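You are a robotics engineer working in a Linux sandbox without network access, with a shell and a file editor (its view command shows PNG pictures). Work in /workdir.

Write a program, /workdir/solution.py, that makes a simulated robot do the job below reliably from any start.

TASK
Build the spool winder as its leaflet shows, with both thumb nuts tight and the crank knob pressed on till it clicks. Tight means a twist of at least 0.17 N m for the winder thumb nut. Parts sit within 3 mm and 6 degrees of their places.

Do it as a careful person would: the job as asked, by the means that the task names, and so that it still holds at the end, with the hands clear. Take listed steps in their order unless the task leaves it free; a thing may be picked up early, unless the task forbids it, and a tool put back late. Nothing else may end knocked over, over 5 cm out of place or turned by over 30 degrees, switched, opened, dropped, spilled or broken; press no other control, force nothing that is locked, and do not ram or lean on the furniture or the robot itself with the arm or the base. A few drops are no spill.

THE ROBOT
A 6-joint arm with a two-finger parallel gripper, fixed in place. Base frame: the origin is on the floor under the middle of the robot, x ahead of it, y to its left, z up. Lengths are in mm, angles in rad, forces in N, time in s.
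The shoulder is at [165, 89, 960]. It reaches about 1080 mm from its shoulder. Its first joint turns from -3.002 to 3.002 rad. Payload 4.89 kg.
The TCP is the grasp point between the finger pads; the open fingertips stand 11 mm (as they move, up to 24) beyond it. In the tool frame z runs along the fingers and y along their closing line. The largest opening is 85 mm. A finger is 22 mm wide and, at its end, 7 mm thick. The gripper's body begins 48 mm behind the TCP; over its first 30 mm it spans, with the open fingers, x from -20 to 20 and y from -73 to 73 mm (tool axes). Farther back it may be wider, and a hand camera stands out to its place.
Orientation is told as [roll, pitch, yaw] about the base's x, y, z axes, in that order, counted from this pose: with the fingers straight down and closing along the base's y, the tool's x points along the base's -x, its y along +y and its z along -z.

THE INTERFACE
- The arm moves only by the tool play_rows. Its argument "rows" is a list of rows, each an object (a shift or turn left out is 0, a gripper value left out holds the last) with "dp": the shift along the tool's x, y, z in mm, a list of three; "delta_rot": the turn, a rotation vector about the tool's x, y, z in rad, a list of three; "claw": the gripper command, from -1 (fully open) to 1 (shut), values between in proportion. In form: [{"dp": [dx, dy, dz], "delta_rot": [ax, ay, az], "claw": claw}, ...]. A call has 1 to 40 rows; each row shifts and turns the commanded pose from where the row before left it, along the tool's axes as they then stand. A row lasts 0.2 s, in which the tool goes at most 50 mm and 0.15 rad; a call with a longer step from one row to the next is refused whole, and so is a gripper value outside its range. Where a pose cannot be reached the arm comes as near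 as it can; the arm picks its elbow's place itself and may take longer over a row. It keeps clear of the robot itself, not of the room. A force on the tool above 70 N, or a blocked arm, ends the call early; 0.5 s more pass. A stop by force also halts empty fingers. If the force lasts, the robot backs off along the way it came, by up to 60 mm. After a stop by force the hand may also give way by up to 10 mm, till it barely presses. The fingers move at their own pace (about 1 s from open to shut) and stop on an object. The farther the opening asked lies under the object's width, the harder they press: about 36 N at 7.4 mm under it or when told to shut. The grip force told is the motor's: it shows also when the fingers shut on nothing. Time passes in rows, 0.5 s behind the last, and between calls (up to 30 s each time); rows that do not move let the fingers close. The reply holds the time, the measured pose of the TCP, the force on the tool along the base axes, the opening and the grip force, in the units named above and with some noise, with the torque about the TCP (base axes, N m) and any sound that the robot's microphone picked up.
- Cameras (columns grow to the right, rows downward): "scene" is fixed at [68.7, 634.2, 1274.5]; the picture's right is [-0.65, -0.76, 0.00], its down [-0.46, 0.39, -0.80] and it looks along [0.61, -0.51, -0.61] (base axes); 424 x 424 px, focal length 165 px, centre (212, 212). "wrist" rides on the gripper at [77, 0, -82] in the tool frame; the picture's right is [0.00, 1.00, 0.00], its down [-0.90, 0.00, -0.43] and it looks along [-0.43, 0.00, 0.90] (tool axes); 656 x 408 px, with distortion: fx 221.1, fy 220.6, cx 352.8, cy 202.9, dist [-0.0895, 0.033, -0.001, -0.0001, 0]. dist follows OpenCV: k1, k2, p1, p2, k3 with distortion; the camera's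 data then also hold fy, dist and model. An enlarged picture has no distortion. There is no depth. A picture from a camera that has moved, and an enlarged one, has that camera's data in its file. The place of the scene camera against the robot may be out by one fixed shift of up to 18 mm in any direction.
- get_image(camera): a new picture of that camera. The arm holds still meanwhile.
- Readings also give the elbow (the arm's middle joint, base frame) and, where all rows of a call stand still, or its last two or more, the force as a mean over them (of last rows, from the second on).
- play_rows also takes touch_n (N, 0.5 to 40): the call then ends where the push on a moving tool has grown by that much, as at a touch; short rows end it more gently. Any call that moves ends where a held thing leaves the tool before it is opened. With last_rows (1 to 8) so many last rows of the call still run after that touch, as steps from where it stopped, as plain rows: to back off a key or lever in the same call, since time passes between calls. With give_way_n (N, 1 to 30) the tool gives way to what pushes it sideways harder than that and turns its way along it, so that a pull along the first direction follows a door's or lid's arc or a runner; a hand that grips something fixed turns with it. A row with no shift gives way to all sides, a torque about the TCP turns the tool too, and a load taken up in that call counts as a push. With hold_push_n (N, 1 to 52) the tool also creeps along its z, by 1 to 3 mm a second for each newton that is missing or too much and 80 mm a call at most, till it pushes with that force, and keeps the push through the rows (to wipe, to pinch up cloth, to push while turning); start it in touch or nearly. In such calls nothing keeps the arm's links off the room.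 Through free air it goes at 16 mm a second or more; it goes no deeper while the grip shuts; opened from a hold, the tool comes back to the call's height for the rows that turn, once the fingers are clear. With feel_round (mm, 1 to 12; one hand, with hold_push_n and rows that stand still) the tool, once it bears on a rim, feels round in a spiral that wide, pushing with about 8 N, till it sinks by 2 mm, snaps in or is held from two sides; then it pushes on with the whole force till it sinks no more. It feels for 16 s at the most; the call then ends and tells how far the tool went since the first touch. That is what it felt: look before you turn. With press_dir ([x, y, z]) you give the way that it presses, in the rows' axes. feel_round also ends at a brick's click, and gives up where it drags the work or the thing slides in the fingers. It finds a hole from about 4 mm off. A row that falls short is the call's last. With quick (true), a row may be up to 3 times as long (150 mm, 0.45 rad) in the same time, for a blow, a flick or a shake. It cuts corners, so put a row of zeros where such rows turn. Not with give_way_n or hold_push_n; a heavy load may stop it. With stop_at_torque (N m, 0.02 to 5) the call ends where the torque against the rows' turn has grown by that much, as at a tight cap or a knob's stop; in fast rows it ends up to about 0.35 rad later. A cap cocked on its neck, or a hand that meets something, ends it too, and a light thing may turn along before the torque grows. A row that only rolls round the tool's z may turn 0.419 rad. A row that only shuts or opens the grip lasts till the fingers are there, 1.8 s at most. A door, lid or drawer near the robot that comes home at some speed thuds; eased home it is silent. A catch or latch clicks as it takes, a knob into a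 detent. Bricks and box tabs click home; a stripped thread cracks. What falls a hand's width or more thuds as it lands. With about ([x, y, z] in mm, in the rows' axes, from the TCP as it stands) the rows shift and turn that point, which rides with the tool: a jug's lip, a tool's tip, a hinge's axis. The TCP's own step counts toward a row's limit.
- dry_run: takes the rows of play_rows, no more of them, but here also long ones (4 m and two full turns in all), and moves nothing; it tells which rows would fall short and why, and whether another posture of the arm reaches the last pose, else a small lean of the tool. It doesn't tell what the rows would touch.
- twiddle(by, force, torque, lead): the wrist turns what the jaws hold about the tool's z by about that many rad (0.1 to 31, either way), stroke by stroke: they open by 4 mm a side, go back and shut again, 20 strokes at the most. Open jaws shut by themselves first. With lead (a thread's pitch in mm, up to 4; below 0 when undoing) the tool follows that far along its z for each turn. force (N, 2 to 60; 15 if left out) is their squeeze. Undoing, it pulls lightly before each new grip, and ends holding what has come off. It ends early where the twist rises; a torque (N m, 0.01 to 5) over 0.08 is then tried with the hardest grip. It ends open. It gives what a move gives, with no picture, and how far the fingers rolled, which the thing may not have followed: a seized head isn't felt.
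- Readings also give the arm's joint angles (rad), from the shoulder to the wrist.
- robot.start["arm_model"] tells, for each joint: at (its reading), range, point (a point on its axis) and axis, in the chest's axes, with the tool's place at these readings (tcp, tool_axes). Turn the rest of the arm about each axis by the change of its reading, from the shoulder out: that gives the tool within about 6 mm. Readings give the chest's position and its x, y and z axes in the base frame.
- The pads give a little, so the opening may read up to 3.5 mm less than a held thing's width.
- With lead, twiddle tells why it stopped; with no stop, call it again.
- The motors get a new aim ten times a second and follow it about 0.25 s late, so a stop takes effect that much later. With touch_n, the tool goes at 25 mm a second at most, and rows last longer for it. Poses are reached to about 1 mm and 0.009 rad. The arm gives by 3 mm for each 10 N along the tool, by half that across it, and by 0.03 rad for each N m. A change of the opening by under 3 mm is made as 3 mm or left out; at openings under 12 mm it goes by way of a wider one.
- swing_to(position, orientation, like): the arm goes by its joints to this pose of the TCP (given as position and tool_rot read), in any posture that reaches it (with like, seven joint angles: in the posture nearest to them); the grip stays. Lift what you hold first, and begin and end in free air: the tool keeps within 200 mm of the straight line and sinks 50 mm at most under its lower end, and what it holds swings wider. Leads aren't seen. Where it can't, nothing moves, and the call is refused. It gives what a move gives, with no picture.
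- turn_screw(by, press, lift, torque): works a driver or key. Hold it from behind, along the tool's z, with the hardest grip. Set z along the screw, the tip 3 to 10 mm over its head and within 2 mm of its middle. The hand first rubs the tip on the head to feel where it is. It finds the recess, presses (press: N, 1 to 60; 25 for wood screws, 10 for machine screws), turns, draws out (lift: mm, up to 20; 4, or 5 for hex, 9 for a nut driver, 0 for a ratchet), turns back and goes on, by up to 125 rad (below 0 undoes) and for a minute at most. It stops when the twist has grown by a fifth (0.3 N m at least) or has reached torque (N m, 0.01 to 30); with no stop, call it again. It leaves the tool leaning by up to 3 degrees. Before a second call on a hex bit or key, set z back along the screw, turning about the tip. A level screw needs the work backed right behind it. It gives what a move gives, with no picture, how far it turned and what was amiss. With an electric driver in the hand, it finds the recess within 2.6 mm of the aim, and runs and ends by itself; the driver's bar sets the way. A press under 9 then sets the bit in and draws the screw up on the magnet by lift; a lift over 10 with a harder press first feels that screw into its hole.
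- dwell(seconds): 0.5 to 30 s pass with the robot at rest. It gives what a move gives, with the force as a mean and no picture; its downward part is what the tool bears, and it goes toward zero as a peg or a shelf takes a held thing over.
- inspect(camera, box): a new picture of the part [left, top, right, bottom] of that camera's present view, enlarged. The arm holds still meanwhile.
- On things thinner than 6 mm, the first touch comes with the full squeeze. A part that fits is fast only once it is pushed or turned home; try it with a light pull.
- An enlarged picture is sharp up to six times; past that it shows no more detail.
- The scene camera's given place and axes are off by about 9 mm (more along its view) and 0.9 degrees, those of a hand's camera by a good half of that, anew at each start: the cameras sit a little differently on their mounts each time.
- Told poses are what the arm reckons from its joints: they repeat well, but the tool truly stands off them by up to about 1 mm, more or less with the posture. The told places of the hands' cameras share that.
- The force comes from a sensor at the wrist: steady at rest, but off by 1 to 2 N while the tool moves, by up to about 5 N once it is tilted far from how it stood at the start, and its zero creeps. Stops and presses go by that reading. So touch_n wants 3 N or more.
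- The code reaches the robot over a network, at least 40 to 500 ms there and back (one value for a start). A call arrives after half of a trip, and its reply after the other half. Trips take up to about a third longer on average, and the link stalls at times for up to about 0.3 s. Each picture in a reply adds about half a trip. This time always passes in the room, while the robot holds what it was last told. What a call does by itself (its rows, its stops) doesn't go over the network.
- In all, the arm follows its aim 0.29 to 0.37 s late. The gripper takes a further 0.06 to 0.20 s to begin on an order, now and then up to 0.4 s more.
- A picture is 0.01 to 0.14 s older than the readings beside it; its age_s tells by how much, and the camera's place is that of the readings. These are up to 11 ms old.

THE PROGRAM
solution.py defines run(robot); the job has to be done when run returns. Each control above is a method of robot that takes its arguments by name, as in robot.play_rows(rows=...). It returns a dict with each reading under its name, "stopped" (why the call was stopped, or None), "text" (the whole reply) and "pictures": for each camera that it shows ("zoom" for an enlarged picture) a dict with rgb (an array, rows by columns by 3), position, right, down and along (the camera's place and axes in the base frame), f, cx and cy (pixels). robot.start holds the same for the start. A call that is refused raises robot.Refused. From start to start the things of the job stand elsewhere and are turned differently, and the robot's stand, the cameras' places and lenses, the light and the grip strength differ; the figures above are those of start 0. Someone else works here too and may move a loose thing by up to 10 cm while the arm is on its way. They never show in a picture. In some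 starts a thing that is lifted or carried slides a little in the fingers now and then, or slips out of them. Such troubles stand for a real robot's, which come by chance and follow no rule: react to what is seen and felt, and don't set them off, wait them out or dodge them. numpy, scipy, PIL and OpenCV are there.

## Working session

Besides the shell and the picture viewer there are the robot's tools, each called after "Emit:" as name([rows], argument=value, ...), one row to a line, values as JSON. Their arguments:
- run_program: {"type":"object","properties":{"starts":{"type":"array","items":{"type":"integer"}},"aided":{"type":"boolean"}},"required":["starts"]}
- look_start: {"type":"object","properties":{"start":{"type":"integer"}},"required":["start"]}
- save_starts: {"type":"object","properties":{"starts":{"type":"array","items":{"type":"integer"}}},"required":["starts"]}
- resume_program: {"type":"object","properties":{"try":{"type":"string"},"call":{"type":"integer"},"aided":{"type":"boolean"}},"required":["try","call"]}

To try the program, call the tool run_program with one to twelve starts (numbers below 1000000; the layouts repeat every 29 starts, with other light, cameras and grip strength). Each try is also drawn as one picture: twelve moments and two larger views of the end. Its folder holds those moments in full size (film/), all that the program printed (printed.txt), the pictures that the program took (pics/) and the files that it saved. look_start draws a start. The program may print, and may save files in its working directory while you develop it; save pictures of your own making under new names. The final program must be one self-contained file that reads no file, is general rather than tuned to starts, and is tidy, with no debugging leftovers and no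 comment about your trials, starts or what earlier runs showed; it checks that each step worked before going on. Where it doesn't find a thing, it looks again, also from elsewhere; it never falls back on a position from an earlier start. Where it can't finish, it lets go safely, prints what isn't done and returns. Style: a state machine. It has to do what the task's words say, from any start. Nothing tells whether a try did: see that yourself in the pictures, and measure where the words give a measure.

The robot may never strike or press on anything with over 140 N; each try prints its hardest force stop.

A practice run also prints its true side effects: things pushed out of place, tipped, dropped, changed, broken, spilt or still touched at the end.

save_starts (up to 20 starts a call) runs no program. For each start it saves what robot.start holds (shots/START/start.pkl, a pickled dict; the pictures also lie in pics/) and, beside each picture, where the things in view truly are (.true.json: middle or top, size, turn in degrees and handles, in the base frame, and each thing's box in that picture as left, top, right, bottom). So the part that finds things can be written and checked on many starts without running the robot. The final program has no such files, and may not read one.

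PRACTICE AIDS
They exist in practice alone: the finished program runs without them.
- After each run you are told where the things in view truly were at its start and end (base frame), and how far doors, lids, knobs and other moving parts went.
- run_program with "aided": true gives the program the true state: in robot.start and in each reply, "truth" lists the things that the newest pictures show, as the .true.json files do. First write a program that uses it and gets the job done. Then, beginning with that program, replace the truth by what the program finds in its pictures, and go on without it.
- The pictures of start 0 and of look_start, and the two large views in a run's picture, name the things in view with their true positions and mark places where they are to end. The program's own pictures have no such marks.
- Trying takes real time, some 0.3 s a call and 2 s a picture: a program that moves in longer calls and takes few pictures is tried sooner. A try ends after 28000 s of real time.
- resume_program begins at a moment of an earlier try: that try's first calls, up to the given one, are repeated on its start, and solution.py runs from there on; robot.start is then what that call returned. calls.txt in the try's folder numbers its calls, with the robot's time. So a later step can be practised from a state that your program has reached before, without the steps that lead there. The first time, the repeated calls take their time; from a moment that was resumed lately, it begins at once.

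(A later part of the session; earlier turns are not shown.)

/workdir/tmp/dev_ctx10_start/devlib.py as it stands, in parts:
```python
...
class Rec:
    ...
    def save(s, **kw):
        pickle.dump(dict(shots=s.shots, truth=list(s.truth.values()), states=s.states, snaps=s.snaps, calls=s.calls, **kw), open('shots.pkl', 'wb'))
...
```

View /workdir/tmp/ends_041_0.png

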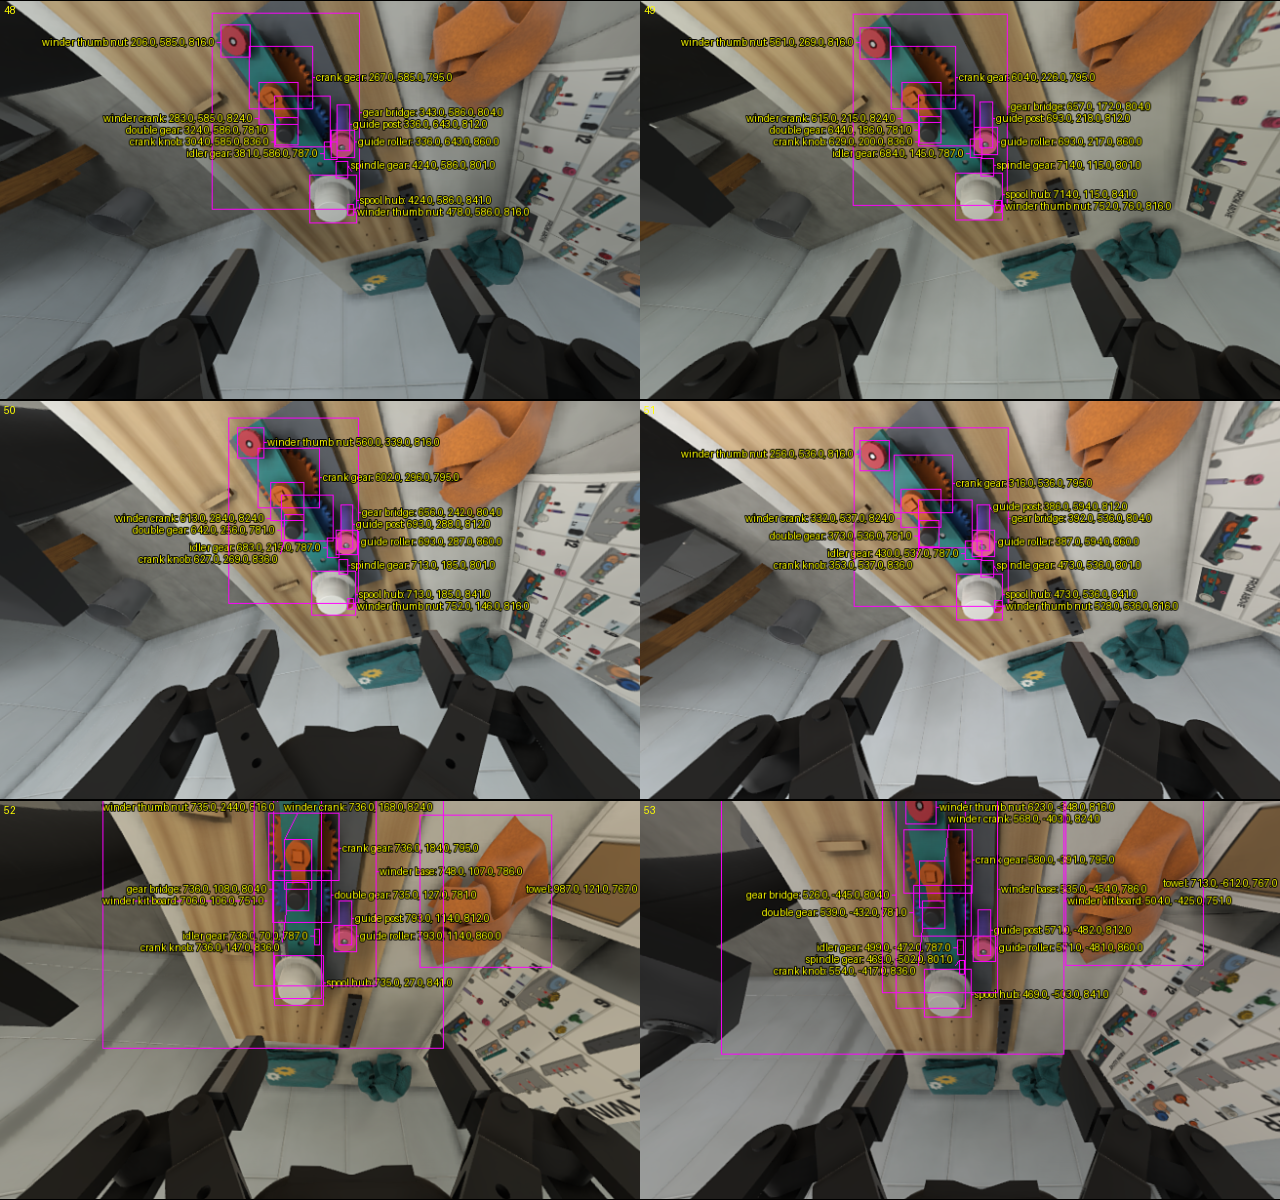

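View /workdir/tmp/ends_041_1.png

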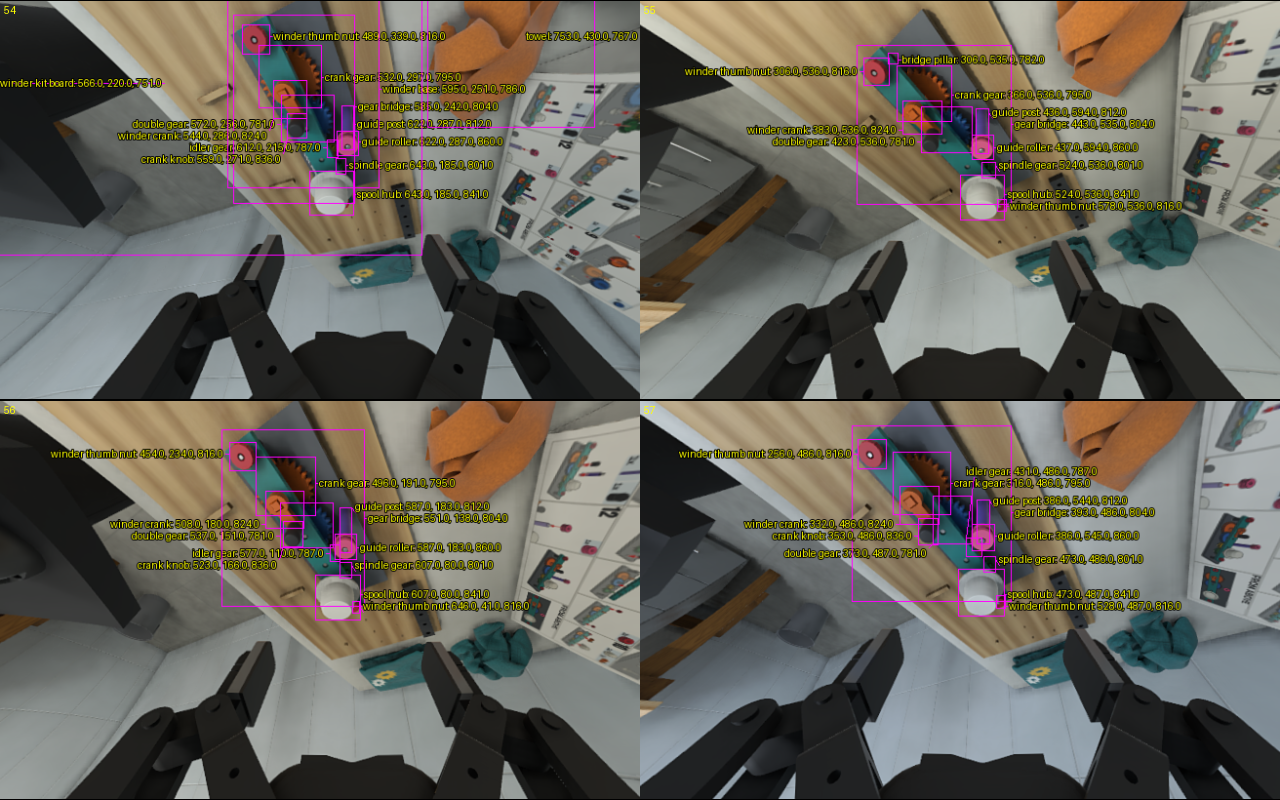

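```bash
cd /workdir; for s in 52 54; do grep -n twiddle runs/041_start$s/calls.txt | tr '\n' ';'; echo; done; head -5 runs/041_start52/calls.txt; python3 - <<'E'
from PIL import Image, ImageDraw
import glob,re
def pics(s): return sorted(glob.glob(f'runs/041_start{s}/pics/*zoom.png'),key=lambda f:int(re.findall(r'/(\d+)_',f)[-1]))
for s,n in ((50,32),):
    fs=pics(s)[-n:]
    M=Image.new('RGB',(8*200,200*((n+7)//8)))
    for i,f in enumerate(fs):
        im=Image.open(f); im.thumbnail((200,200)); ImageDraw.Draw(im).text((2,2),f.split('/')[-1][:4],fill=(255,255,0)); M.paste(im,(200*(i%8),200*(i//8)))
    M.save(f'tmp/last_{s}.png')
M=Image.new('RGB',(8*200,200*6))
for r,s in enumerate((52,54)):
    fs=pics(s)[-56:-32]
    for i,f in enumerate(fs):
        im=Image.open(f); im.thumbnail((200,200)); ImageDraw.Draw(im).text((2,2),'%d '%s+f.split('/')[-1][:4],fill=(255,255,0)); M.paste(im,(200*(i%8),200*(3*r+i//8)))
M.save('tmp/nuts_52_54.png')
E
```

```text
510:510 967.2 s twiddle;513:513 1045.4 s twiddle;518:518 1074.2 s twiddle;586:586 1248.0 s twiddle;590:590 1326.0 s twiddle;595:595 1354.9 s twiddle;
513:513 1080.2 s twiddle;518:518 1160.0 s twiddle;523:523 1188.9 s twiddle;569:569 1335.8 s twiddle;573:573 1413.1 s twiddle;576:576 1439.5 s twiddle;
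1 1.1 s play_rows
2 3.2 s play_rows
3 3.3 s inspect
4 7.1 s play_rows
5 7.2 s inspect
```

View /workdir/tmp/nuts_52_54.png

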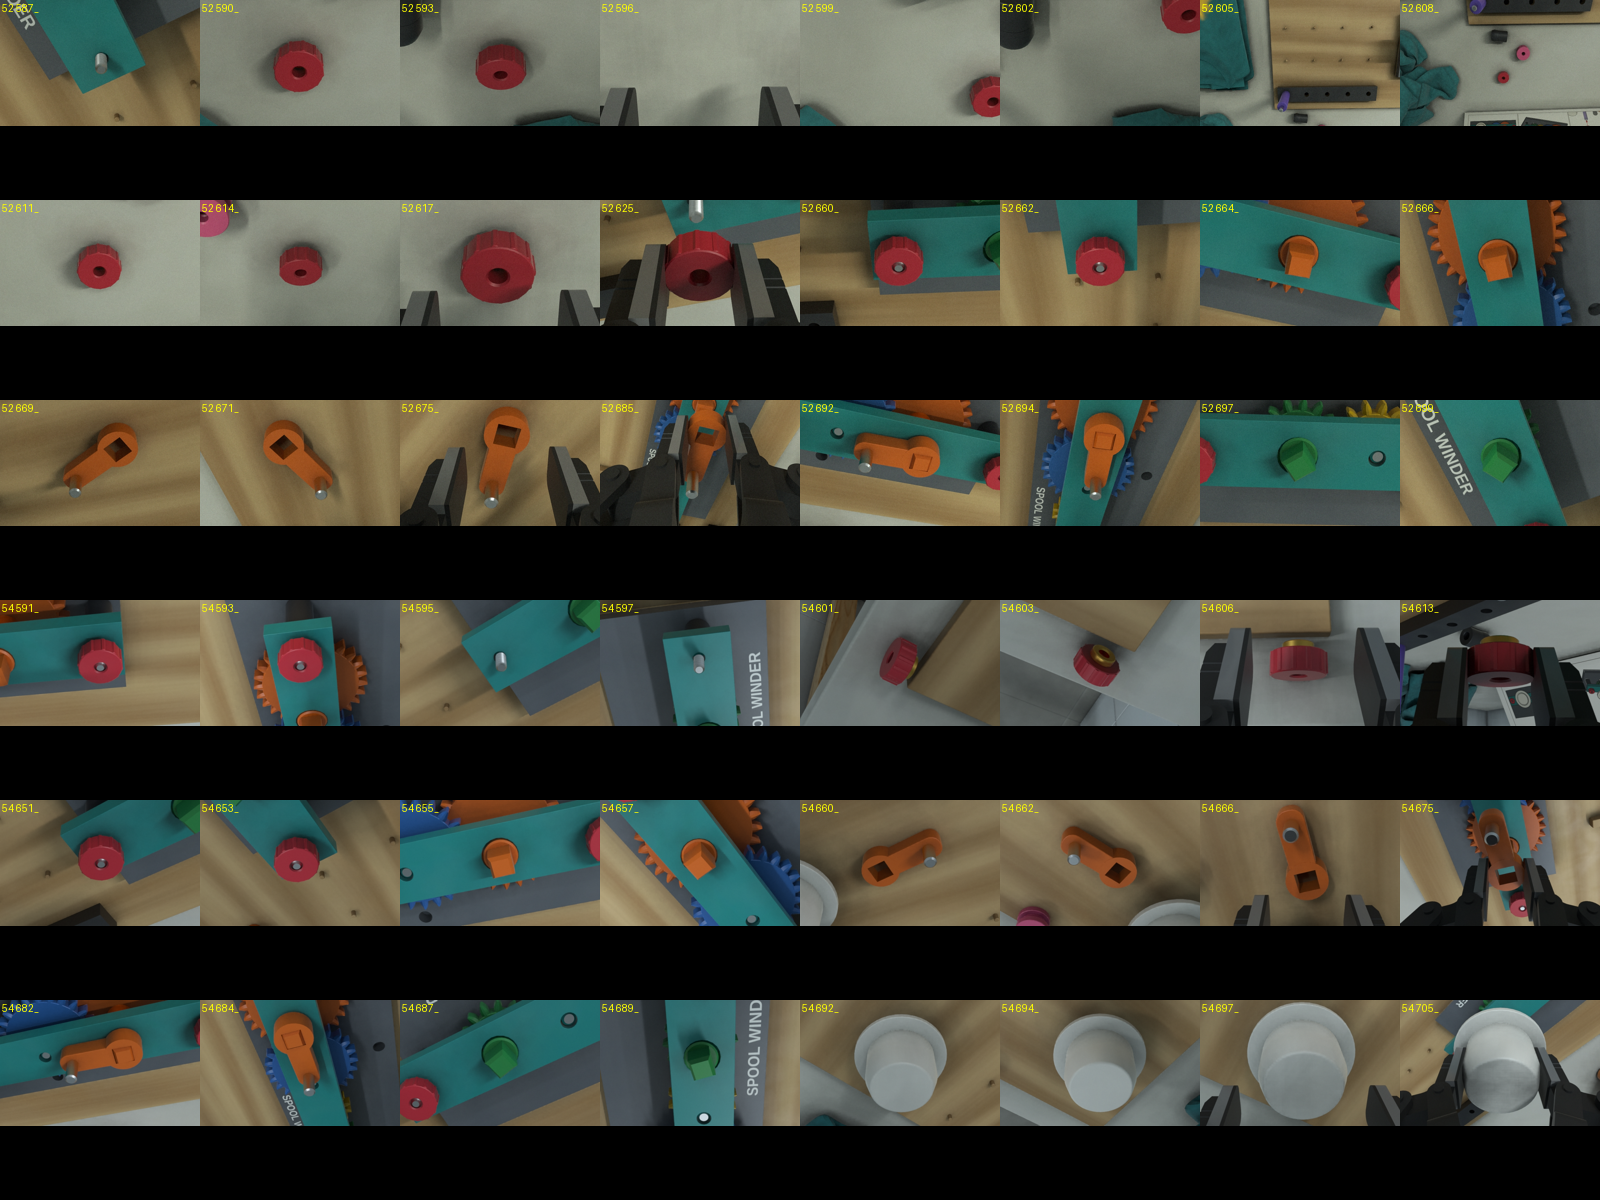

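View /workdir/tmp/last_50.png

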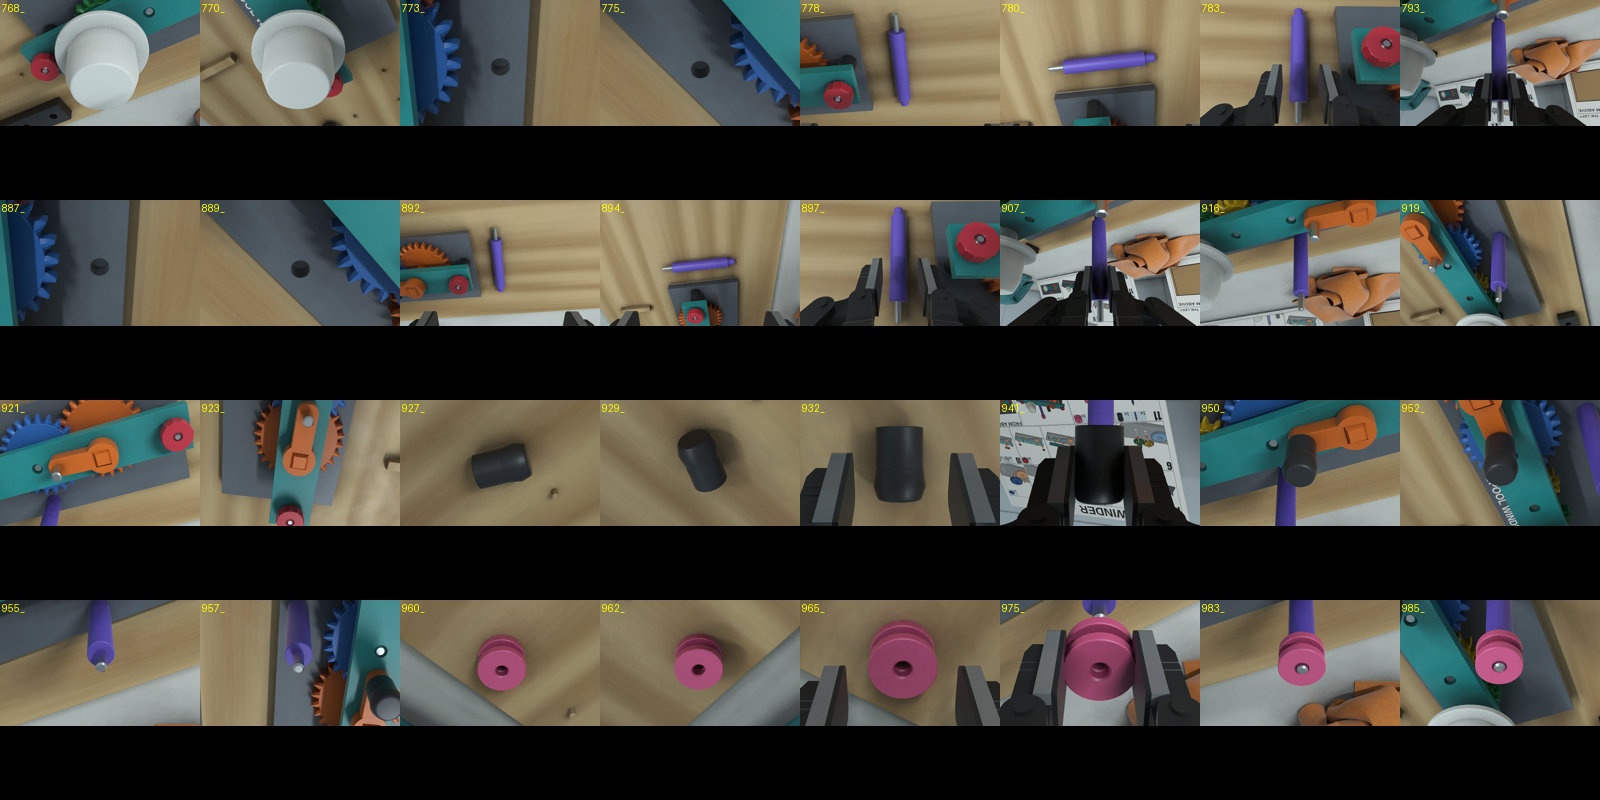

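```bash
cd /workdir
cmp solution.py tmp/final_041.py && echo same
```

```text
same
```

Emit:
run_program(starts=[58,59,60,61,62,63,64,65,66,67])

```text
start 58: the program ran to its end; ended at 2216 s after 999 calls; force stops 0; side effects: none; picture: runs/042_start58/film.png
truly, at the start (base frame, mm): gear spacer middle [730.0, 66.0, 755.0], turned 128.0 degrees; gear spacer middle [675.0, -187.0, 755.0], turned -155.0 degrees; bridge pillar middle [795.0, -40.0, 766.0], turned 32.0 degrees; bridge pillar middle [989.0, 60.0, 757.0], turned -105.0 degrees; crank gear middle [396.0, 454.0, 779.0], turned -45.0 degrees; double gear middle [281.0, 394.0, 765.0], turned 85.0 degrees; idler gear middle [438.0, 300.0, 759.0], turned 57.0 degrees; spindle gear middle [323.0, 211.0, 773.0], turned -117.0 degrees; gear bridge middle [497.0, 84.0, 764.0], turned -45.0 degrees; winder crank middle [633.0, -98.0, 763.0], turned 34.0 degrees; spool hub middle [742.0, -147.0, 780.0], turned -45.0 degrees; guide post middle [925.0, -18.0, 810.0], turned -45.0 degrees; guide roller middle [817.0, -110.0, 757.0], turned -25.0 degrees; winder thumb nut middle [721.0, -62.0, 756.0], turned -153.0 degrees; winder thumb nut middle [852.0, -73.0, 756.0], turned -9.0 degrees; crank knob middle [917.0, 96.0, 750.0], turned -129.0 degrees
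truly, at the end (base frame, mm): steel axle middle [572.0, 186.0, 780.0], turned -33.0 degrees; steel axle middle [613.0, 146.0, 780.0], turned -43.0 degrees; gear spacer middle [613.0, 146.0, 771.0], turned 164.0 degrees; bridge pillar middle [682.0, 77.0, 782.0], turned -105.0 degrees; crank gear middle [532.0, 227.0, 795.0], turned -41.0 degrees; double gear middle [572.0, 186.0, 781.0], turned 31.0 degrees; idler gear middle [614.0, 146.0, 787.0], turned 62.0 degrees; spindle gear middle [643.0, 115.0, 801.0], turned -158.0 degrees; gear bridge middle [586.0, 173.0, 804.0], turned -45.0 degrees; winder crank middle [544.0, 216.0, 824.0], turned -41.0 degrees; spool hub middle [643.0, 115.0, 841.0], turned -70.0 degrees; guide post middle [622.0, 219.0, 812.0], turned -15.0 degrees; guide roller middle [622.0, 218.0, 860.0], turned -20.0 degrees; winder thumb nut middle [489.0, 269.0, 816.0], turned -149.0 degrees; winder thumb nut middle [682.0, 77.0, 816.0], turned -23.0 degrees; crank knob middle [559.0, 203.0, 836.0], turned 151.0 degrees
Setback in PICK: the crank gear is no longer where it was measured
Looking for a missing crank gear.
A thumb nut bears a twist of 0.26 N m.
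A thumb nut bears a twist of 0.26 N m.
The spool winder is built.

start 59: the program ran to its end; ended at 1757 s after 790 calls; force stops 0; side effects: none; picture: runs/042_start59/film.png
truly, at the start (base frame, mm): steel axle middle [841.0, 136.0, 776.0], turned -45.0 degrees; steel axle middle [871.0, 106.0, 776.0], turned -45.0 degrees; steel axle middle [901.0, 76.0, 776.0], turned -45.0 degrees; steel axle middle [931.0, 47.0, 776.0], turned -45.0 degrees; gear spacer middle [754.0, 313.0, 746.0], turned -117.0 degrees; bridge pillar middle [625.0, -72.0, 766.0], turned 62.0 degrees; crank gear middle [408.0, 499.0, 779.0], turned -55.0 degrees; double gear middle [263.0, 457.0, 756.0], turned -52.0 degrees; idler gear middle [546.0, 430.0, 759.0], turned -24.0 degrees; spindle gear middle [317.0, 305.0, 773.0], turned 132.0 degrees; gear bridge middle [532.0, 119.0, 764.0], turned -45.0 degrees; winder crank middle [830.0, 69.0, 763.0], turned 18.0 degrees; spool hub middle [824.0, -95.0, 780.0], turned 6.0 degrees; guide post middle [960.0, 17.0, 810.0], turned -45.0 degrees; guide roller middle [714.0, -160.0, 757.0], turned 60.0 degrees; winder thumb nut middle [750.0, 69.0, 756.0], turned -54.0 degrees
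truly, at the end (base frame, mm): steel axle middle [607.0, 221.0, 780.0], turned -30.0 degrees; steel axle middle [647.0, 180.0, 780.0], turned -45.0 degrees; gear spacer middle [648.0, 180.0, 771.0], turned -147.0 degrees; bridge pillar middle [716.0, 111.0, 782.0], turned 78.0 degrees; crank gear middle [567.0, 262.0, 795.0], turned -44.0 degrees; double gear middle [607.0, 221.0, 781.0], turned -80.0 degrees; idler gear middle [647.0, 180.0, 787.0], turned -92.0 degrees; spindle gear middle [678.0, 150.0, 801.0], turned 82.0 degrees; gear bridge middle [621.0, 207.0, 804.0], turned -45.0 degrees; winder crank middle [578.0, 250.0, 824.0], turned -44.0 degrees; spool hub middle [677.0, 151.0, 841.0], turned 82.0 degrees; guide post middle [657.0, 253.0, 812.0], turned -16.0 degrees; guide roller middle [657.0, 253.0, 860.0], turned 105.0 degrees; winder thumb nut middle [524.0, 304.0, 816.0], turned -4.0 degrees; winder thumb nut middle [717.0, 111.0, 816.0], turned -165.0 degrees; crank knob middle [593.0, 236.0, 836.0], turned 100.0 degrees
A thumb nut bears a twist of 0.32 N m.
A thumb nut bears a twist of 0.26 N m.
The spool winder is built.

start 60: the program ran to its end; ended at 1953 s after 751 calls; force stops 0; side effects: none; picture: runs/042_start60/film.png
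truly, at the start (base frame, mm): crank gear middle [406.0, 468.0, 779.0], turned 71.0 degrees; double gear middle [308.0, 380.0, 765.0], turned 114.0 degrees; idler gear middle [551.0, 339.0, 759.0], turned -137.0 degrees; spindle gear middle [322.0, 221.0, 773.0], turned -160.0 degrees; gear bridge middle [532.0, 49.0, 764.0], turned -45.0 degrees; spool hub middle [757.0, -124.0, 780.0], turned -141.0 degrees; guide roller middle [699.0, -185.0, 757.0], turned 137.0 degrees; winder thumb nut middle [728.0, -232.0, 756.0], turned -84.0 degrees; crank knob middle [595.0, -97.0, 759.0], turned 120.0 degrees
truly, at the end (base frame, mm): steel axle middle [608.0, 151.0, 780.0], turned -51.0 degrees; steel axle middle [648.0, 110.0, 780.0], turned -21.0 degrees; gear spacer middle [648.0, 111.0, 771.0], turned -112.0 degrees; bridge pillar middle [717.0, 42.0, 782.0], turned 78.0 degrees; crank gear middle [567.0, 192.0, 795.0], turned 44.0 degrees; double gear middle [609.0, 151.0, 781.0], turned 65.0 degrees; idler gear middle [648.0, 110.0, 787.0], turned -135.0 degrees; spindle gear middle [679.0, 81.0, 801.0], turned 179.0 degrees; gear bridge middle [621.0, 138.0, 804.0], turned -45.0 degrees; winder crank middle [579.0, 181.0, 824.0], turned -45.0 degrees; spool hub middle [679.0, 81.0, 841.0], turned -179.0 degrees; guide post middle [658.0, 183.0, 812.0], turned -30.0 degrees; guide roller middle [658.0, 183.0, 860.0], turned 167.0 degrees; winder thumb nut middle [525.0, 234.0, 816.0], turned 78.0 degrees; winder thumb nut middle [717.0, 42.0, 816.0], turned -101.0 degrees; crank knob middle [594.0, 166.0, 836.0], turned -167.0 degrees
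A thumb nut bears a twist of 0.31 N m.
A thumb nut bears a twist of 0.30 N m.
The spool winder is built.

start 61: the program ran to its end; ended at 4658 s after 3297 calls; force stops 0; side effects: none; picture: runs/042_start61/film.png
truly, at the start (base frame, mm): gear spacer middle [640.0, 371.0, 755.0], turned -108.0 degrees; bridge pillar middle [699.0, -151.0, 766.0], turned -129.0 degrees; crank gear middle [380.0, 566.0, 779.0], turned 53.0 degrees; double gear middle [256.0, 498.0, 761.0], turned 110.0 degrees; idler gear middle [494.0, 459.0, 759.0], turned 0.0 degrees; spindle gear middle [308.0, 359.0, 773.0], turned 36.0 degrees; gear bridge middle [497.0, 155.0, 764.0], turned -45.0 degrees; winder crank middle [702.0, 317.0, 763.0], turned -168.0 degrees; spool hub middle [706.0, -46.0, 780.0], turned 32.0 degrees; guide post middle [925.0, 52.0, 810.0], turned -45.0 degrees; guide roller middle [909.0, 218.0, 748.0], turned -15.0 degrees; winder thumb nut middle [762.0, 277.0, 749.0], turned 131.0 degrees; winder thumb nut middle [420.0, 115.0, 751.0], turned -152.0 degrees; crank knob middle [652.0, -97.0, 759.0], turned 21.0 degrees; winder base middle [595.0, 252.0, 786.0], turned -45.0 degrees; winder kit board middle [566.0, 221.0, 751.0], turned -45.0 degrees
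truly, at the end (base frame, mm): bridge pillar middle [487.0, 263.0, 782.0], turned -45.0 degrees; crank gear middle [537.0, 229.0, 795.0], turned 59.0 degrees; double gear middle [583.0, 196.0, 781.0], turned 3.0 degrees; idler gear middle [631.0, 163.0, 787.0], turned -51.0 degrees; spindle gear middle [665.0, 139.0, 801.0], turned 9.0 degrees; gear bridge middle [599.0, 185.0, 804.0], turned -35.0 degrees; winder crank middle [716.0, 291.0, 763.0], turned -168.0 degrees; spool hub middle [723.0, -72.0, 780.0], turned 33.0 degrees; guide post middle [475.0, 360.0, 757.0], turned -45.0 degrees; winder thumb nut middle [487.0, 263.0, 816.0], turned 178.0 degrees; crank knob middle [669.0, -123.0, 759.0], turned 22.0 degrees; winder base middle [607.0, 195.0, 786.0], turned -35.0 degrees; winder kit board middle [581.0, 195.0, 751.0], turned -45.0 degrees; towel middle [753.0, 430.0, 767.0], its own corners [[711.0, 388.0, 741.0], [804.0, 382.0, 759.0], [724.0, 370.0, 790.0], [671.0, 522.0, 741.0]], 22% lying open
Setback in TIGHTEN: the arm stopped on its way: stopped in row 1: the held thing left the tool; the commanded pose is now the measured one
Setback in TIGHTEN: the nut bears a twist of only 0.02 N m
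Setback in TIGHTEN: the nut bears a twist of only 0.02 N m
Setback in TIGHTEN: the nut bears a twist of only 0.03 N m
Setback in TIGHTEN: the nut bears a twist of only 0.03 N m
Setback in TIGHTEN: the nut bears a twist of only 0.03 N m
Setback in TIGHTEN: the nut bears a twist of only 0.02 N m
Setback in TIGHTEN: the nut bears a twist of only 0.03 N m
Setback in TIGHTEN: the nut bears a twist of only 0.04 N m
Setback in TIGHTEN: the nut bears a twist of only 0.03 N m
Setback in TIGHTEN: the nut bears a twist of only 0.03 N m
Setback in TIGHTEN: the nut bears a twist of only 0.02 N m
Setback in TIGHTEN: the nut bears a twist of only 0.02 N m
Setback in TIGHTEN: the nut bears a twist of only 0.02 N m
Setback in TIGHTEN: the nut bears a twist of only 0.04 N m
Setback in TIGHTEN: the nut bears a twist of only 0.02 N m
Setback in TIGHTEN: the nut bears a twist of only 0.02 N m
Setback in TIGHTEN: the nut bears a twist of only 0.02 N m
Setback in TIGHTEN: the nut bears a twist of only 0.02 N m
Setback in TIGHTEN: the nut bears a twist of only 0.02 N m
Setback in TIGHTEN: the nut bears a twist of only 0.02 N m
Setback in TIGHTEN: the nut bears a twist of only 0.03 N m
Setback in TIGHTEN: the nut bears a twist of only 0.02 N m
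Setback in TIGHTEN: the nut bears a twist of only 0.02 N m
Setback in TIGHTEN: the nut bears a twist of only 0.03 N m
Setback in TIGHTEN: the nut bears a twist of only 0.02 N m
Setback in TIGHTEN: the nut bears a twist of only 0.02 N m
Setback in TIGHTEN: the nut bears a twist of only 0.04 N m
Setback in TIGHTEN: the nut bears a twist of only 0.04 N m
Setback in TIGHTEN: the nut bears a twist of only 0.03 N m
Not done: thumb nut, thumb nut, crank, spool hub, guide post, crank knob, guide roller

start 62: the program ran to its end; ended at 1948 s after 837 calls; force stops 0; side effects: none; picture: runs/042_start62/film.png
truly, at the start (base frame, mm): steel axle middle [549.0, 691.0, 776.0], turned 0.0 degrees; steel axle middle [591.0, 691.0, 776.0], turned 0.0 degrees; steel axle middle [633.0, 691.0, 776.0], turned 0.0 degrees; steel axle middle [675.0, 691.0, 776.0], turned 0.0 degrees; gear spacer middle [391.0, 684.0, 755.0], turned 49.0 degrees; gear spacer middle [514.0, 389.0, 755.0], turned -155.0 degrees; bridge pillar middle [695.0, 743.0, 749.0], turned -1.0 degrees; bridge pillar middle [723.0, 556.0, 766.0], turned 69.0 degrees; crank gear middle [-6.0, 632.0, 779.0], turned 18.0 degrees; double gear middle [44.0, 502.0, 765.0], turned 0.0 degrees; idler gear middle [96.0, 685.0, 759.0], turned -145.0 degrees; spindle gear middle [-42.0, 466.0, 773.0], turned 90.0 degrees; gear bridge middle [342.0, 461.0, 764.0], turned 0.0 degrees; winder crank middle [602.0, 478.0, 763.0], turned -79.0 degrees; spool hub middle [608.0, 567.0, 780.0], turned 2.0 degrees; guide post middle [717.0, 691.0, 810.0], turned 0.0 degrees
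truly, at the end (base frame, mm): steel axle middle [323.0, 586.0, 780.0], turned 14.0 degrees; steel axle middle [380.0, 586.0, 780.0], turned -11.0 degrees; bridge pillar middle [478.0, 586.0, 782.0], turned 84.0 degrees; crank gear middle [266.0, 586.0, 795.0], turned 1.0 degrees; double gear middle [323.0, 586.0, 781.0], turned -1.0 degrees; idler gear middle [380.0, 587.0, 787.0], turned 159.0 degrees; spindle gear middle [423.0, 587.0, 801.0], turned 19.0 degrees; gear bridge middle [342.0, 586.0, 804.0], turned 0.0 degrees; winder crank middle [283.0, 587.0, 824.0], turned 1.0 degrees; spool hub middle [423.0, 587.0, 841.0], turned 16.0 degrees; guide post middle [336.0, 644.0, 812.0], turned 92.0 degrees; guide roller middle [335.0, 644.0, 860.0], turned 116.0 degrees; winder thumb nut middle [206.0, 586.0, 816.0], turned -67.0 degrees; winder thumb nut middle [478.0, 587.0, 816.0], turned -16.0 degrees; crank knob middle [303.0, 587.0, 836.0], turned -11.0 degrees; winder base middle [343.0, 599.0, 786.0], turned 0.0 degrees
Setback in FIT: the arm stopped on its way: stopped in row 9: the held thing left the tool; the commanded pose is now the measured one
Looking for a missing axle.
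A thumb nut bears a twist of 0.26 N m.
A thumb nut bears a twist of 0.26 N m.
Setback in PICK: the guide post is no longer where it was measured
Looking for a missing guide post.
The spool winder is built.

start 63: the program ran to its end; ended at 2505 s after 1138 calls; force stops 0; side effects: none; picture: runs/042_start63/film.png
truly, at the start (base frame, mm): steel axle middle [912.0, 136.0, 776.0], turned -45.0 degrees; steel axle middle [942.0, 106.0, 776.0], turned -45.0 degrees; steel axle middle [972.0, 76.0, 776.0], turned -45.0 degrees; steel axle middle [1001.0, 47.0, 776.0], turned -45.0 degrees; gear spacer middle [956.0, 182.0, 746.0], turned 2.0 degrees; gear spacer middle [740.0, -109.0, 755.0], turned -179.0 degrees; bridge pillar middle [1009.0, 113.0, 749.0], turned -42.0 degrees; bridge pillar middle [1103.0, 134.0, 757.0], turned 124.0 degrees; crank gear middle [473.0, 514.0, 779.0], turned 18.0 degrees; double gear middle [351.0, 416.0, 765.0], turned -134.0 degrees; idler gear middle [462.0, 332.0, 759.0], turned -103.0 degrees; spindle gear middle [535.0, 365.0, 773.0], turned 40.0 degrees; gear bridge middle [603.0, 120.0, 764.0], turned -45.0 degrees; winder crank middle [797.0, -27.0, 763.0], turned 56.0 degrees; spool hub middle [849.0, -112.0, 780.0], turned -45.0 degrees; guide post middle [1031.0, 17.0, 810.0], turned -45.0 degrees
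truly, at the end (base frame, mm): steel axle middle [678.0, 222.0, 780.0], turned -34.0 degrees; steel axle middle [719.0, 181.0, 780.0], turned -39.0 degrees; crank gear middle [638.0, 262.0, 795.0], turned -45.0 degrees; double gear middle [679.0, 222.0, 781.0], turned -163.0 degrees; idler gear middle [719.0, 182.0, 787.0], turned -150.0 degrees; spindle gear middle [749.0, 151.0, 801.0], turned -20.0 degrees; gear bridge middle [692.0, 208.0, 804.0], turned -45.0 degrees; winder crank middle [650.0, 251.0, 824.0], turned -44.0 degrees; spool hub middle [750.0, 151.0, 841.0], turned -20.0 degrees; guide post middle [728.0, 253.0, 812.0], turned -30.0 degrees; guide roller middle [728.0, 253.0, 860.0], turned -128.0 degrees; winder thumb nut middle [595.0, 305.0, 816.0], turned -44.0 degrees; winder thumb nut middle [788.0, 112.0, 816.0], turned -118.0 degrees; crank knob middle [665.0, 236.0, 836.0], turned 89.0 degrees; winder base middle [701.0, 217.0, 786.0], turned -45.0 degrees; winder kit board middle [672.0, 185.0, 751.0], turned -45.0 degrees
Setback in FIT: the arm stopped on its way: stopped in row 7: the held thing left the tool; the commanded pose is now the measured one
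Looking for a missing axle.
Looking for a missing axle.
Looking for a missing axle.
Looking for a missing axle.
Looking for a missing axle.
Looking for a missing axle.
Setback in FIT: the arm stopped on its way: stopped in row 14: the held thing left the tool; the commanded pose is now the measured one
Looking for a missing axle.
Setback in FIT: the arm stopped on its way: stopped in row 1: the held thing left the tool; the commanded pose is now the measured one
A thumb nut bears a twist of 0.29 N m.
A thumb nut bears a twist of 0.27 N m.
The spool winder is built.

start 64: the program ran to its end; ended at 2039 s after 928 calls; force stops 0; side effects: none; picture: runs/042_start64/film.png
truly, at the start (base frame, mm): gear spacer middle [824.0, 175.0, 746.0], turned 100.0 degrees; gear spacer middle [824.0, -288.0, 755.0], turned 140.0 degrees; crank gear middle [407.0, 464.0, 774.0], turned 44.0 degrees; double gear middle [401.0, 279.0, 765.0], turned -57.0 degrees; idler gear middle [429.0, 161.0, 759.0], turned 157.0 degrees; spindle gear middle [507.0, 390.0, 773.0], turned 166.0 degrees; gear bridge middle [568.0, 13.0, 764.0], turned -45.0 degrees; winder crank middle [733.0, -163.0, 763.0], turned 139.0 degrees; spool hub middle [946.0, 140.0, 771.0], turned -24.0 degrees; guide post middle [996.0, -89.0, 810.0], turned -45.0 degrees; guide roller middle [792.0, -187.0, 757.0], turned -131.0 degrees; winder thumb nut middle [854.0, -33.0, 756.0], turned 73.0 degrees; winder thumb nut middle [920.0, -185.0, 756.0], turned -135.0 degrees; crank knob middle [843.0, -193.0, 759.0], turned 62.0 degrees; winder base middle [666.0, 110.0, 786.0], turned -45.0 degrees; winder kit board middle [636.0, 79.0, 751.0], turned -45.0 degrees
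truly, at the end (base frame, mm): steel axle middle [642.0, 115.0, 780.0], turned -33.0 degrees; steel axle middle [683.0, 75.0, 780.0], turned -32.0 degrees; gear spacer middle [683.0, 75.0, 771.0], turned 72.0 degrees; bridge pillar middle [752.0, 6.0, 782.0], turned 162.0 degrees; crank gear middle [602.0, 155.0, 795.0], turned 47.0 degrees; double gear middle [642.0, 115.0, 781.0], turned -66.0 degrees; idler gear middle [683.0, 75.0, 787.0], turned 121.0 degrees; spindle gear middle [714.0, 45.0, 801.0], turned 123.0 degrees; gear bridge middle [656.0, 101.0, 804.0], turned -45.0 degrees; winder crank middle [613.0, 144.0, 824.0], turned -43.0 degrees; spool hub middle [714.0, 45.0, 841.0], turned 33.0 degrees; guide post middle [693.0, 147.0, 812.0], turned -86.0 degrees; guide roller middle [693.0, 147.0, 860.0], turned -101.0 degrees; winder thumb nut middle [560.0, 198.0, 816.0], turned 55.0 degrees; winder thumb nut middle [752.0, 6.0, 816.0], turned -170.0 degrees; crank knob middle [628.0, 130.0, 836.0], turned -167.0 degrees
Setback in FIT: the arm stopped on its way: stopped in row 5: the held thing left the tool; the commanded pose is now the measured one
Looking for a missing spacer.
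Setback in FIT: the arm stopped on its way: stopped in row 4: the held thing left the tool; the commanded pose is now the measured one
A thumb nut bears a twist of 0.26 N m.
A thumb nut bears a twist of 0.25 N m.
The spool winder is built.

start 65: the program ran to its end; ended at 1999 s after 963 calls; force stops 0; side effects: none; picture: runs/042_start65/film.png
truly, at the start (base frame, mm): steel axle middle [725.0, 691.0, 776.0], turned 0.0 degrees; gear spacer middle [518.0, 503.0, 755.0], turned -9.0 degrees; bridge pillar middle [506.0, 409.0, 766.0], turned 35.0 degrees; bridge pillar middle [695.0, 656.0, 766.0], turned 49.0 degrees; crank gear middle [130.0, 621.0, 779.0], turned -90.0 degrees; double gear middle [4.0, 537.0, 765.0], turned 73.0 degrees; idler gear middle [155.0, 455.0, 759.0], turned 126.0 degrees; spindle gear middle [77.0, 434.0, 773.0], turned 101.0 degrees; gear bridge middle [392.0, 461.0, 764.0], turned 0.0 degrees; winder crank middle [538.0, 751.0, 754.0], turned -21.0 degrees; spool hub middle [649.0, 389.0, 780.0], turned -176.0 degrees; guide post middle [767.0, 691.0, 810.0], turned 0.0 degrees; guide roller middle [689.0, 603.0, 757.0], turned 6.0 degrees; winder thumb nut middle [591.0, 520.0, 756.0], turned -160.0 degrees; winder thumb nut middle [790.0, 402.0, 756.0], turned -92.0 degrees; crank knob middle [650.0, 787.0, 750.0], turned -165.0 degrees
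truly, at the end (base frame, mm): steel axle middle [374.0, 586.0, 780.0], turned -1.0 degrees; steel axle middle [431.0, 586.0, 780.0], turned -11.0 degrees; gear spacer middle [474.0, 586.0, 771.0], turned -38.0 degrees; crank gear middle [317.0, 586.0, 795.0], turned -43.0 degrees; double gear middle [374.0, 585.0, 781.0], turned -56.0 degrees; idler gear middle [431.0, 586.0, 787.0], turned -107.0 degrees; spindle gear middle [475.0, 586.0, 801.0], turned -125.0 degrees; gear bridge middle [393.0, 585.0, 804.0], turned 0.0 degrees; winder crank middle [328.0, 598.0, 824.0], turned 46.0 degrees; spool hub middle [475.0, 586.0, 841.0], turned 147.0 degrees; guide post middle [387.0, 644.0, 812.0], turned 15.0 degrees; guide roller middle [690.0, 603.0, 757.0], turned 6.0 degrees; winder thumb nut middle [257.0, 586.0, 816.0], turned -166.0 degrees; crank knob middle [342.0, 614.0, 836.0], turned 130.0 degrees; winder base middle [394.0, 599.0, 786.0], turned 0.0 degrees; winder kit board middle [395.0, 556.0, 751.0], turned 0.0 degrees
A thumb nut bears a twist of 0.25 N m.
A thumb nut bears a twist of 0.26 N m.
Setback in FIT: the hub does not sink onto its square
Setback in CHECK: the crank knob stands 0.6 mm off its seat
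Setback in CHECK: the crank knob stands 0.6 mm off its seat
Setback in CHECK: the crank knob stands 0.6 mm off its seat
Setback in CHECK: the crank knob stands 0.8 mm off its seat
Setback in CHECK: the crank knob stands 0.6 mm off its seat
Setback in CHECK: the crank knob stands 0.6 mm off its seat
Setback in CHECK: the crank knob stands 0.8 mm off its seat
Setback in CHECK: the crank knob stands 0.8 mm off its seat
Setback in CHECK: the crank knob stands 0.6 mm off its seat
Setback in CHECK: the crank knob stands 0.6 mm off its seat
Setback in CHECK: the crank knob stands 0.7 mm off its seat
Setback in CHECK: the crank knob stands 0.6 mm off its seat
Setback in CHECK: the crank knob stands 0.5 mm off its seat
Setback in CHECK: the crank knob stands 0.6 mm off its seat
Setback in CHECK: the crank knob stands 0.5 mm off its seat
Setback in CHECK: the crank knob stands 0.7 mm off its seat
Setback in CHECK: the crank knob stands 0.5 mm off its seat
Setback in CHECK: the crank knob stands 0.7 mm off its seat
Setback in CHECK: the crank knob stands 0.7 mm off its seat
Setback in CHECK: the crank knob stands 0.5 mm off its seat
Setback in CHECK: the crank knob stands 0.7 mm off its seat
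Setback in CHECK: the crank knob stands 0.8 mm off its seat
Setback in CHECK: the crank knob stands 0.5 mm off its seat
Setback in CHECK: the crank knob stands 0.9 mm off its seat
Setback in CHECK: the crank knob stands 0.7 mm off its seat
Setback in CHECK: the crank knob stands 0.7 mm off its seat
Setback in CHECK: the crank knob stands 0.7 mm off its seat
Setback in CHECK: the crank knob stands 0.6 mm off its seat
Setback in CHECK: the crank knob stands 0.8 mm off its seat
Not done: crank knob, guide roller

start 66: the program ran to its end; ended at 1808 s after 784 calls; force stops 0; side effects: none; picture: runs/042_start66/film.png
truly, at the start (base frame, mm): steel axle middle [599.0, 641.0, 776.0], turned 0.0 degrees; steel axle middle [641.0, 641.0, 776.0], turned 0.0 degrees; steel axle middle [683.0, 641.0, 776.0], turned 0.0 degrees; steel axle middle [725.0, 641.0, 776.0], turned 0.0 degrees; gear spacer middle [360.0, 632.0, 755.0], turned 79.0 degrees; gear spacer middle [748.0, 724.0, 746.0], turned -15.0 degrees; bridge pillar middle [474.0, 316.0, 749.0], turned 179.0 degrees; bridge pillar middle [772.0, 369.0, 766.0], turned -80.0 degrees; crank gear middle [64.0, 630.0, 779.0], turned 102.0 degrees; double gear middle [12.0, 493.0, 765.0], turned 117.0 degrees; idler gear middle [173.0, 493.0, 759.0], turned -10.0 degrees; spindle gear middle [146.0, 395.0, 773.0], turned -156.0 degrees; gear bridge middle [392.0, 411.0, 764.0], turned 0.0 degrees; winder crank middle [625.0, 449.0, 763.0], turned -41.0 degrees; spool hub middle [675.0, 360.0, 780.0], turned -154.0 degrees; guide post middle [767.0, 641.0, 810.0], turned 0.0 degrees
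truly, at the end (base frame, mm): steel axle middle [373.0, 536.0, 780.0], turned 15.0 degrees; steel axle middle [431.0, 537.0, 780.0], turned 34.0 degrees; gear spacer middle [431.0, 536.0, 771.0], turned 45.0 degrees; bridge pillar middle [528.0, 536.0, 782.0], turned -51.0 degrees; crank gear middle [316.0, 536.0, 795.0], turned 92.0 degrees; double gear middle [374.0, 536.0, 781.0], turned 95.0 degrees; idler gear middle [431.0, 537.0, 787.0], turned -30.0 degrees; spindle gear middle [474.0, 537.0, 801.0], turned 154.0 degrees; gear bridge middle [393.0, 536.0, 804.0], turned 0.0 degrees; winder crank middle [332.0, 537.0, 824.0], turned 2.0 degrees; spool hub middle [474.0, 537.0, 841.0], turned 153.0 degrees; guide post middle [386.0, 594.0, 812.0], turned 15.0 degrees; guide roller middle [386.0, 594.0, 860.0], turned -12.0 degrees; winder thumb nut middle [256.0, 536.0, 816.0], turned 69.0 degrees; winder thumb nut middle [528.0, 536.0, 816.0], turned 89.0 degrees; crank knob middle [353.0, 537.0, 836.0], turned 145.0 degrees
Setback in PICK: the spacer is no longer where it was measured
Looking for a missing spacer.
A thumb nut bears a twist of 0.30 N m.
A thumb nut bears a twist of 0.28 N m.
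The spool winder is built.

start 67: the program ran to its end; ended at 1867 s after 782 calls; force stops 0; side effects: none; picture: runs/042_start67/film.png
truly, at the start (base frame, mm): steel axle middle [901.0, 76.0, 776.0], turned -45.0 degrees; steel axle middle [931.0, 47.0, 776.0], turned -45.0 degrees; gear spacer middle [691.0, 29.0, 755.0], turned 13.0 degrees; gear spacer middle [634.0, -52.0, 755.0], turned 169.0 degrees; crank gear middle [375.0, 523.0, 779.0], turned 60.0 degrees; double gear middle [262.0, 447.0, 756.0], turned -180.0 degrees; idler gear middle [561.0, 422.0, 759.0], turned 133.0 degrees; spindle gear middle [491.0, 352.0, 773.0], turned -60.0 degrees; gear bridge middle [532.0, 119.0, 764.0], turned -45.0 degrees; winder crank middle [741.0, 258.0, 763.0], turned 17.0 degrees; spool hub middle [784.0, -94.0, 780.0], turned 160.0 degrees; guide post middle [960.0, 17.0, 810.0], turned -45.0 degrees; guide roller middle [863.0, -37.0, 757.0], turned 8.0 degrees; winder thumb nut middle [711.0, -151.0, 756.0], turned 97.0 degrees; winder kit board middle [601.0, 185.0, 751.0], turned -45.0 degrees; winder base middle [631.0, 216.0, 786.0], turned -45.0 degrees
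truly, at the end (base frame, mm): steel axle middle [608.0, 221.0, 780.0], turned -34.0 degrees; steel axle middle [648.0, 181.0, 780.0], turned -44.0 degrees; gear spacer middle [649.0, 181.0, 771.0], turned 13.0 degrees; bridge pillar middle [718.0, 112.0, 782.0], turned -111.0 degrees; crank gear middle [568.0, 262.0, 795.0], turned 45.0 degrees; double gear middle [608.0, 222.0, 781.0], turned 152.0 degrees; idler gear middle [649.0, 181.0, 787.0], turned 79.0 degrees; spindle gear middle [679.0, 150.0, 801.0], turned -94.0 degrees; gear bridge middle [621.0, 207.0, 804.0], turned -45.0 degrees; winder crank middle [579.0, 250.0, 824.0], turned -46.0 degrees; spool hub middle [679.0, 150.0, 841.0], turned 175.0 degrees; guide post middle [658.0, 254.0, 812.0], turned -30.0 degrees; guide roller middle [658.0, 253.0, 860.0], turned 53.0 degrees; winder thumb nut middle [525.0, 304.0, 816.0], turned 162.0 degrees; winder thumb nut middle [717.0, 112.0, 816.0], turned 93.0 degrees; crank knob middle [593.0, 235.0, 836.0], turned 180.0 degrees
A thumb nut bears a twist of 0.26 N m.
A thumb nut bears a twist of 0.27 N m.
The spool winder is built.
```

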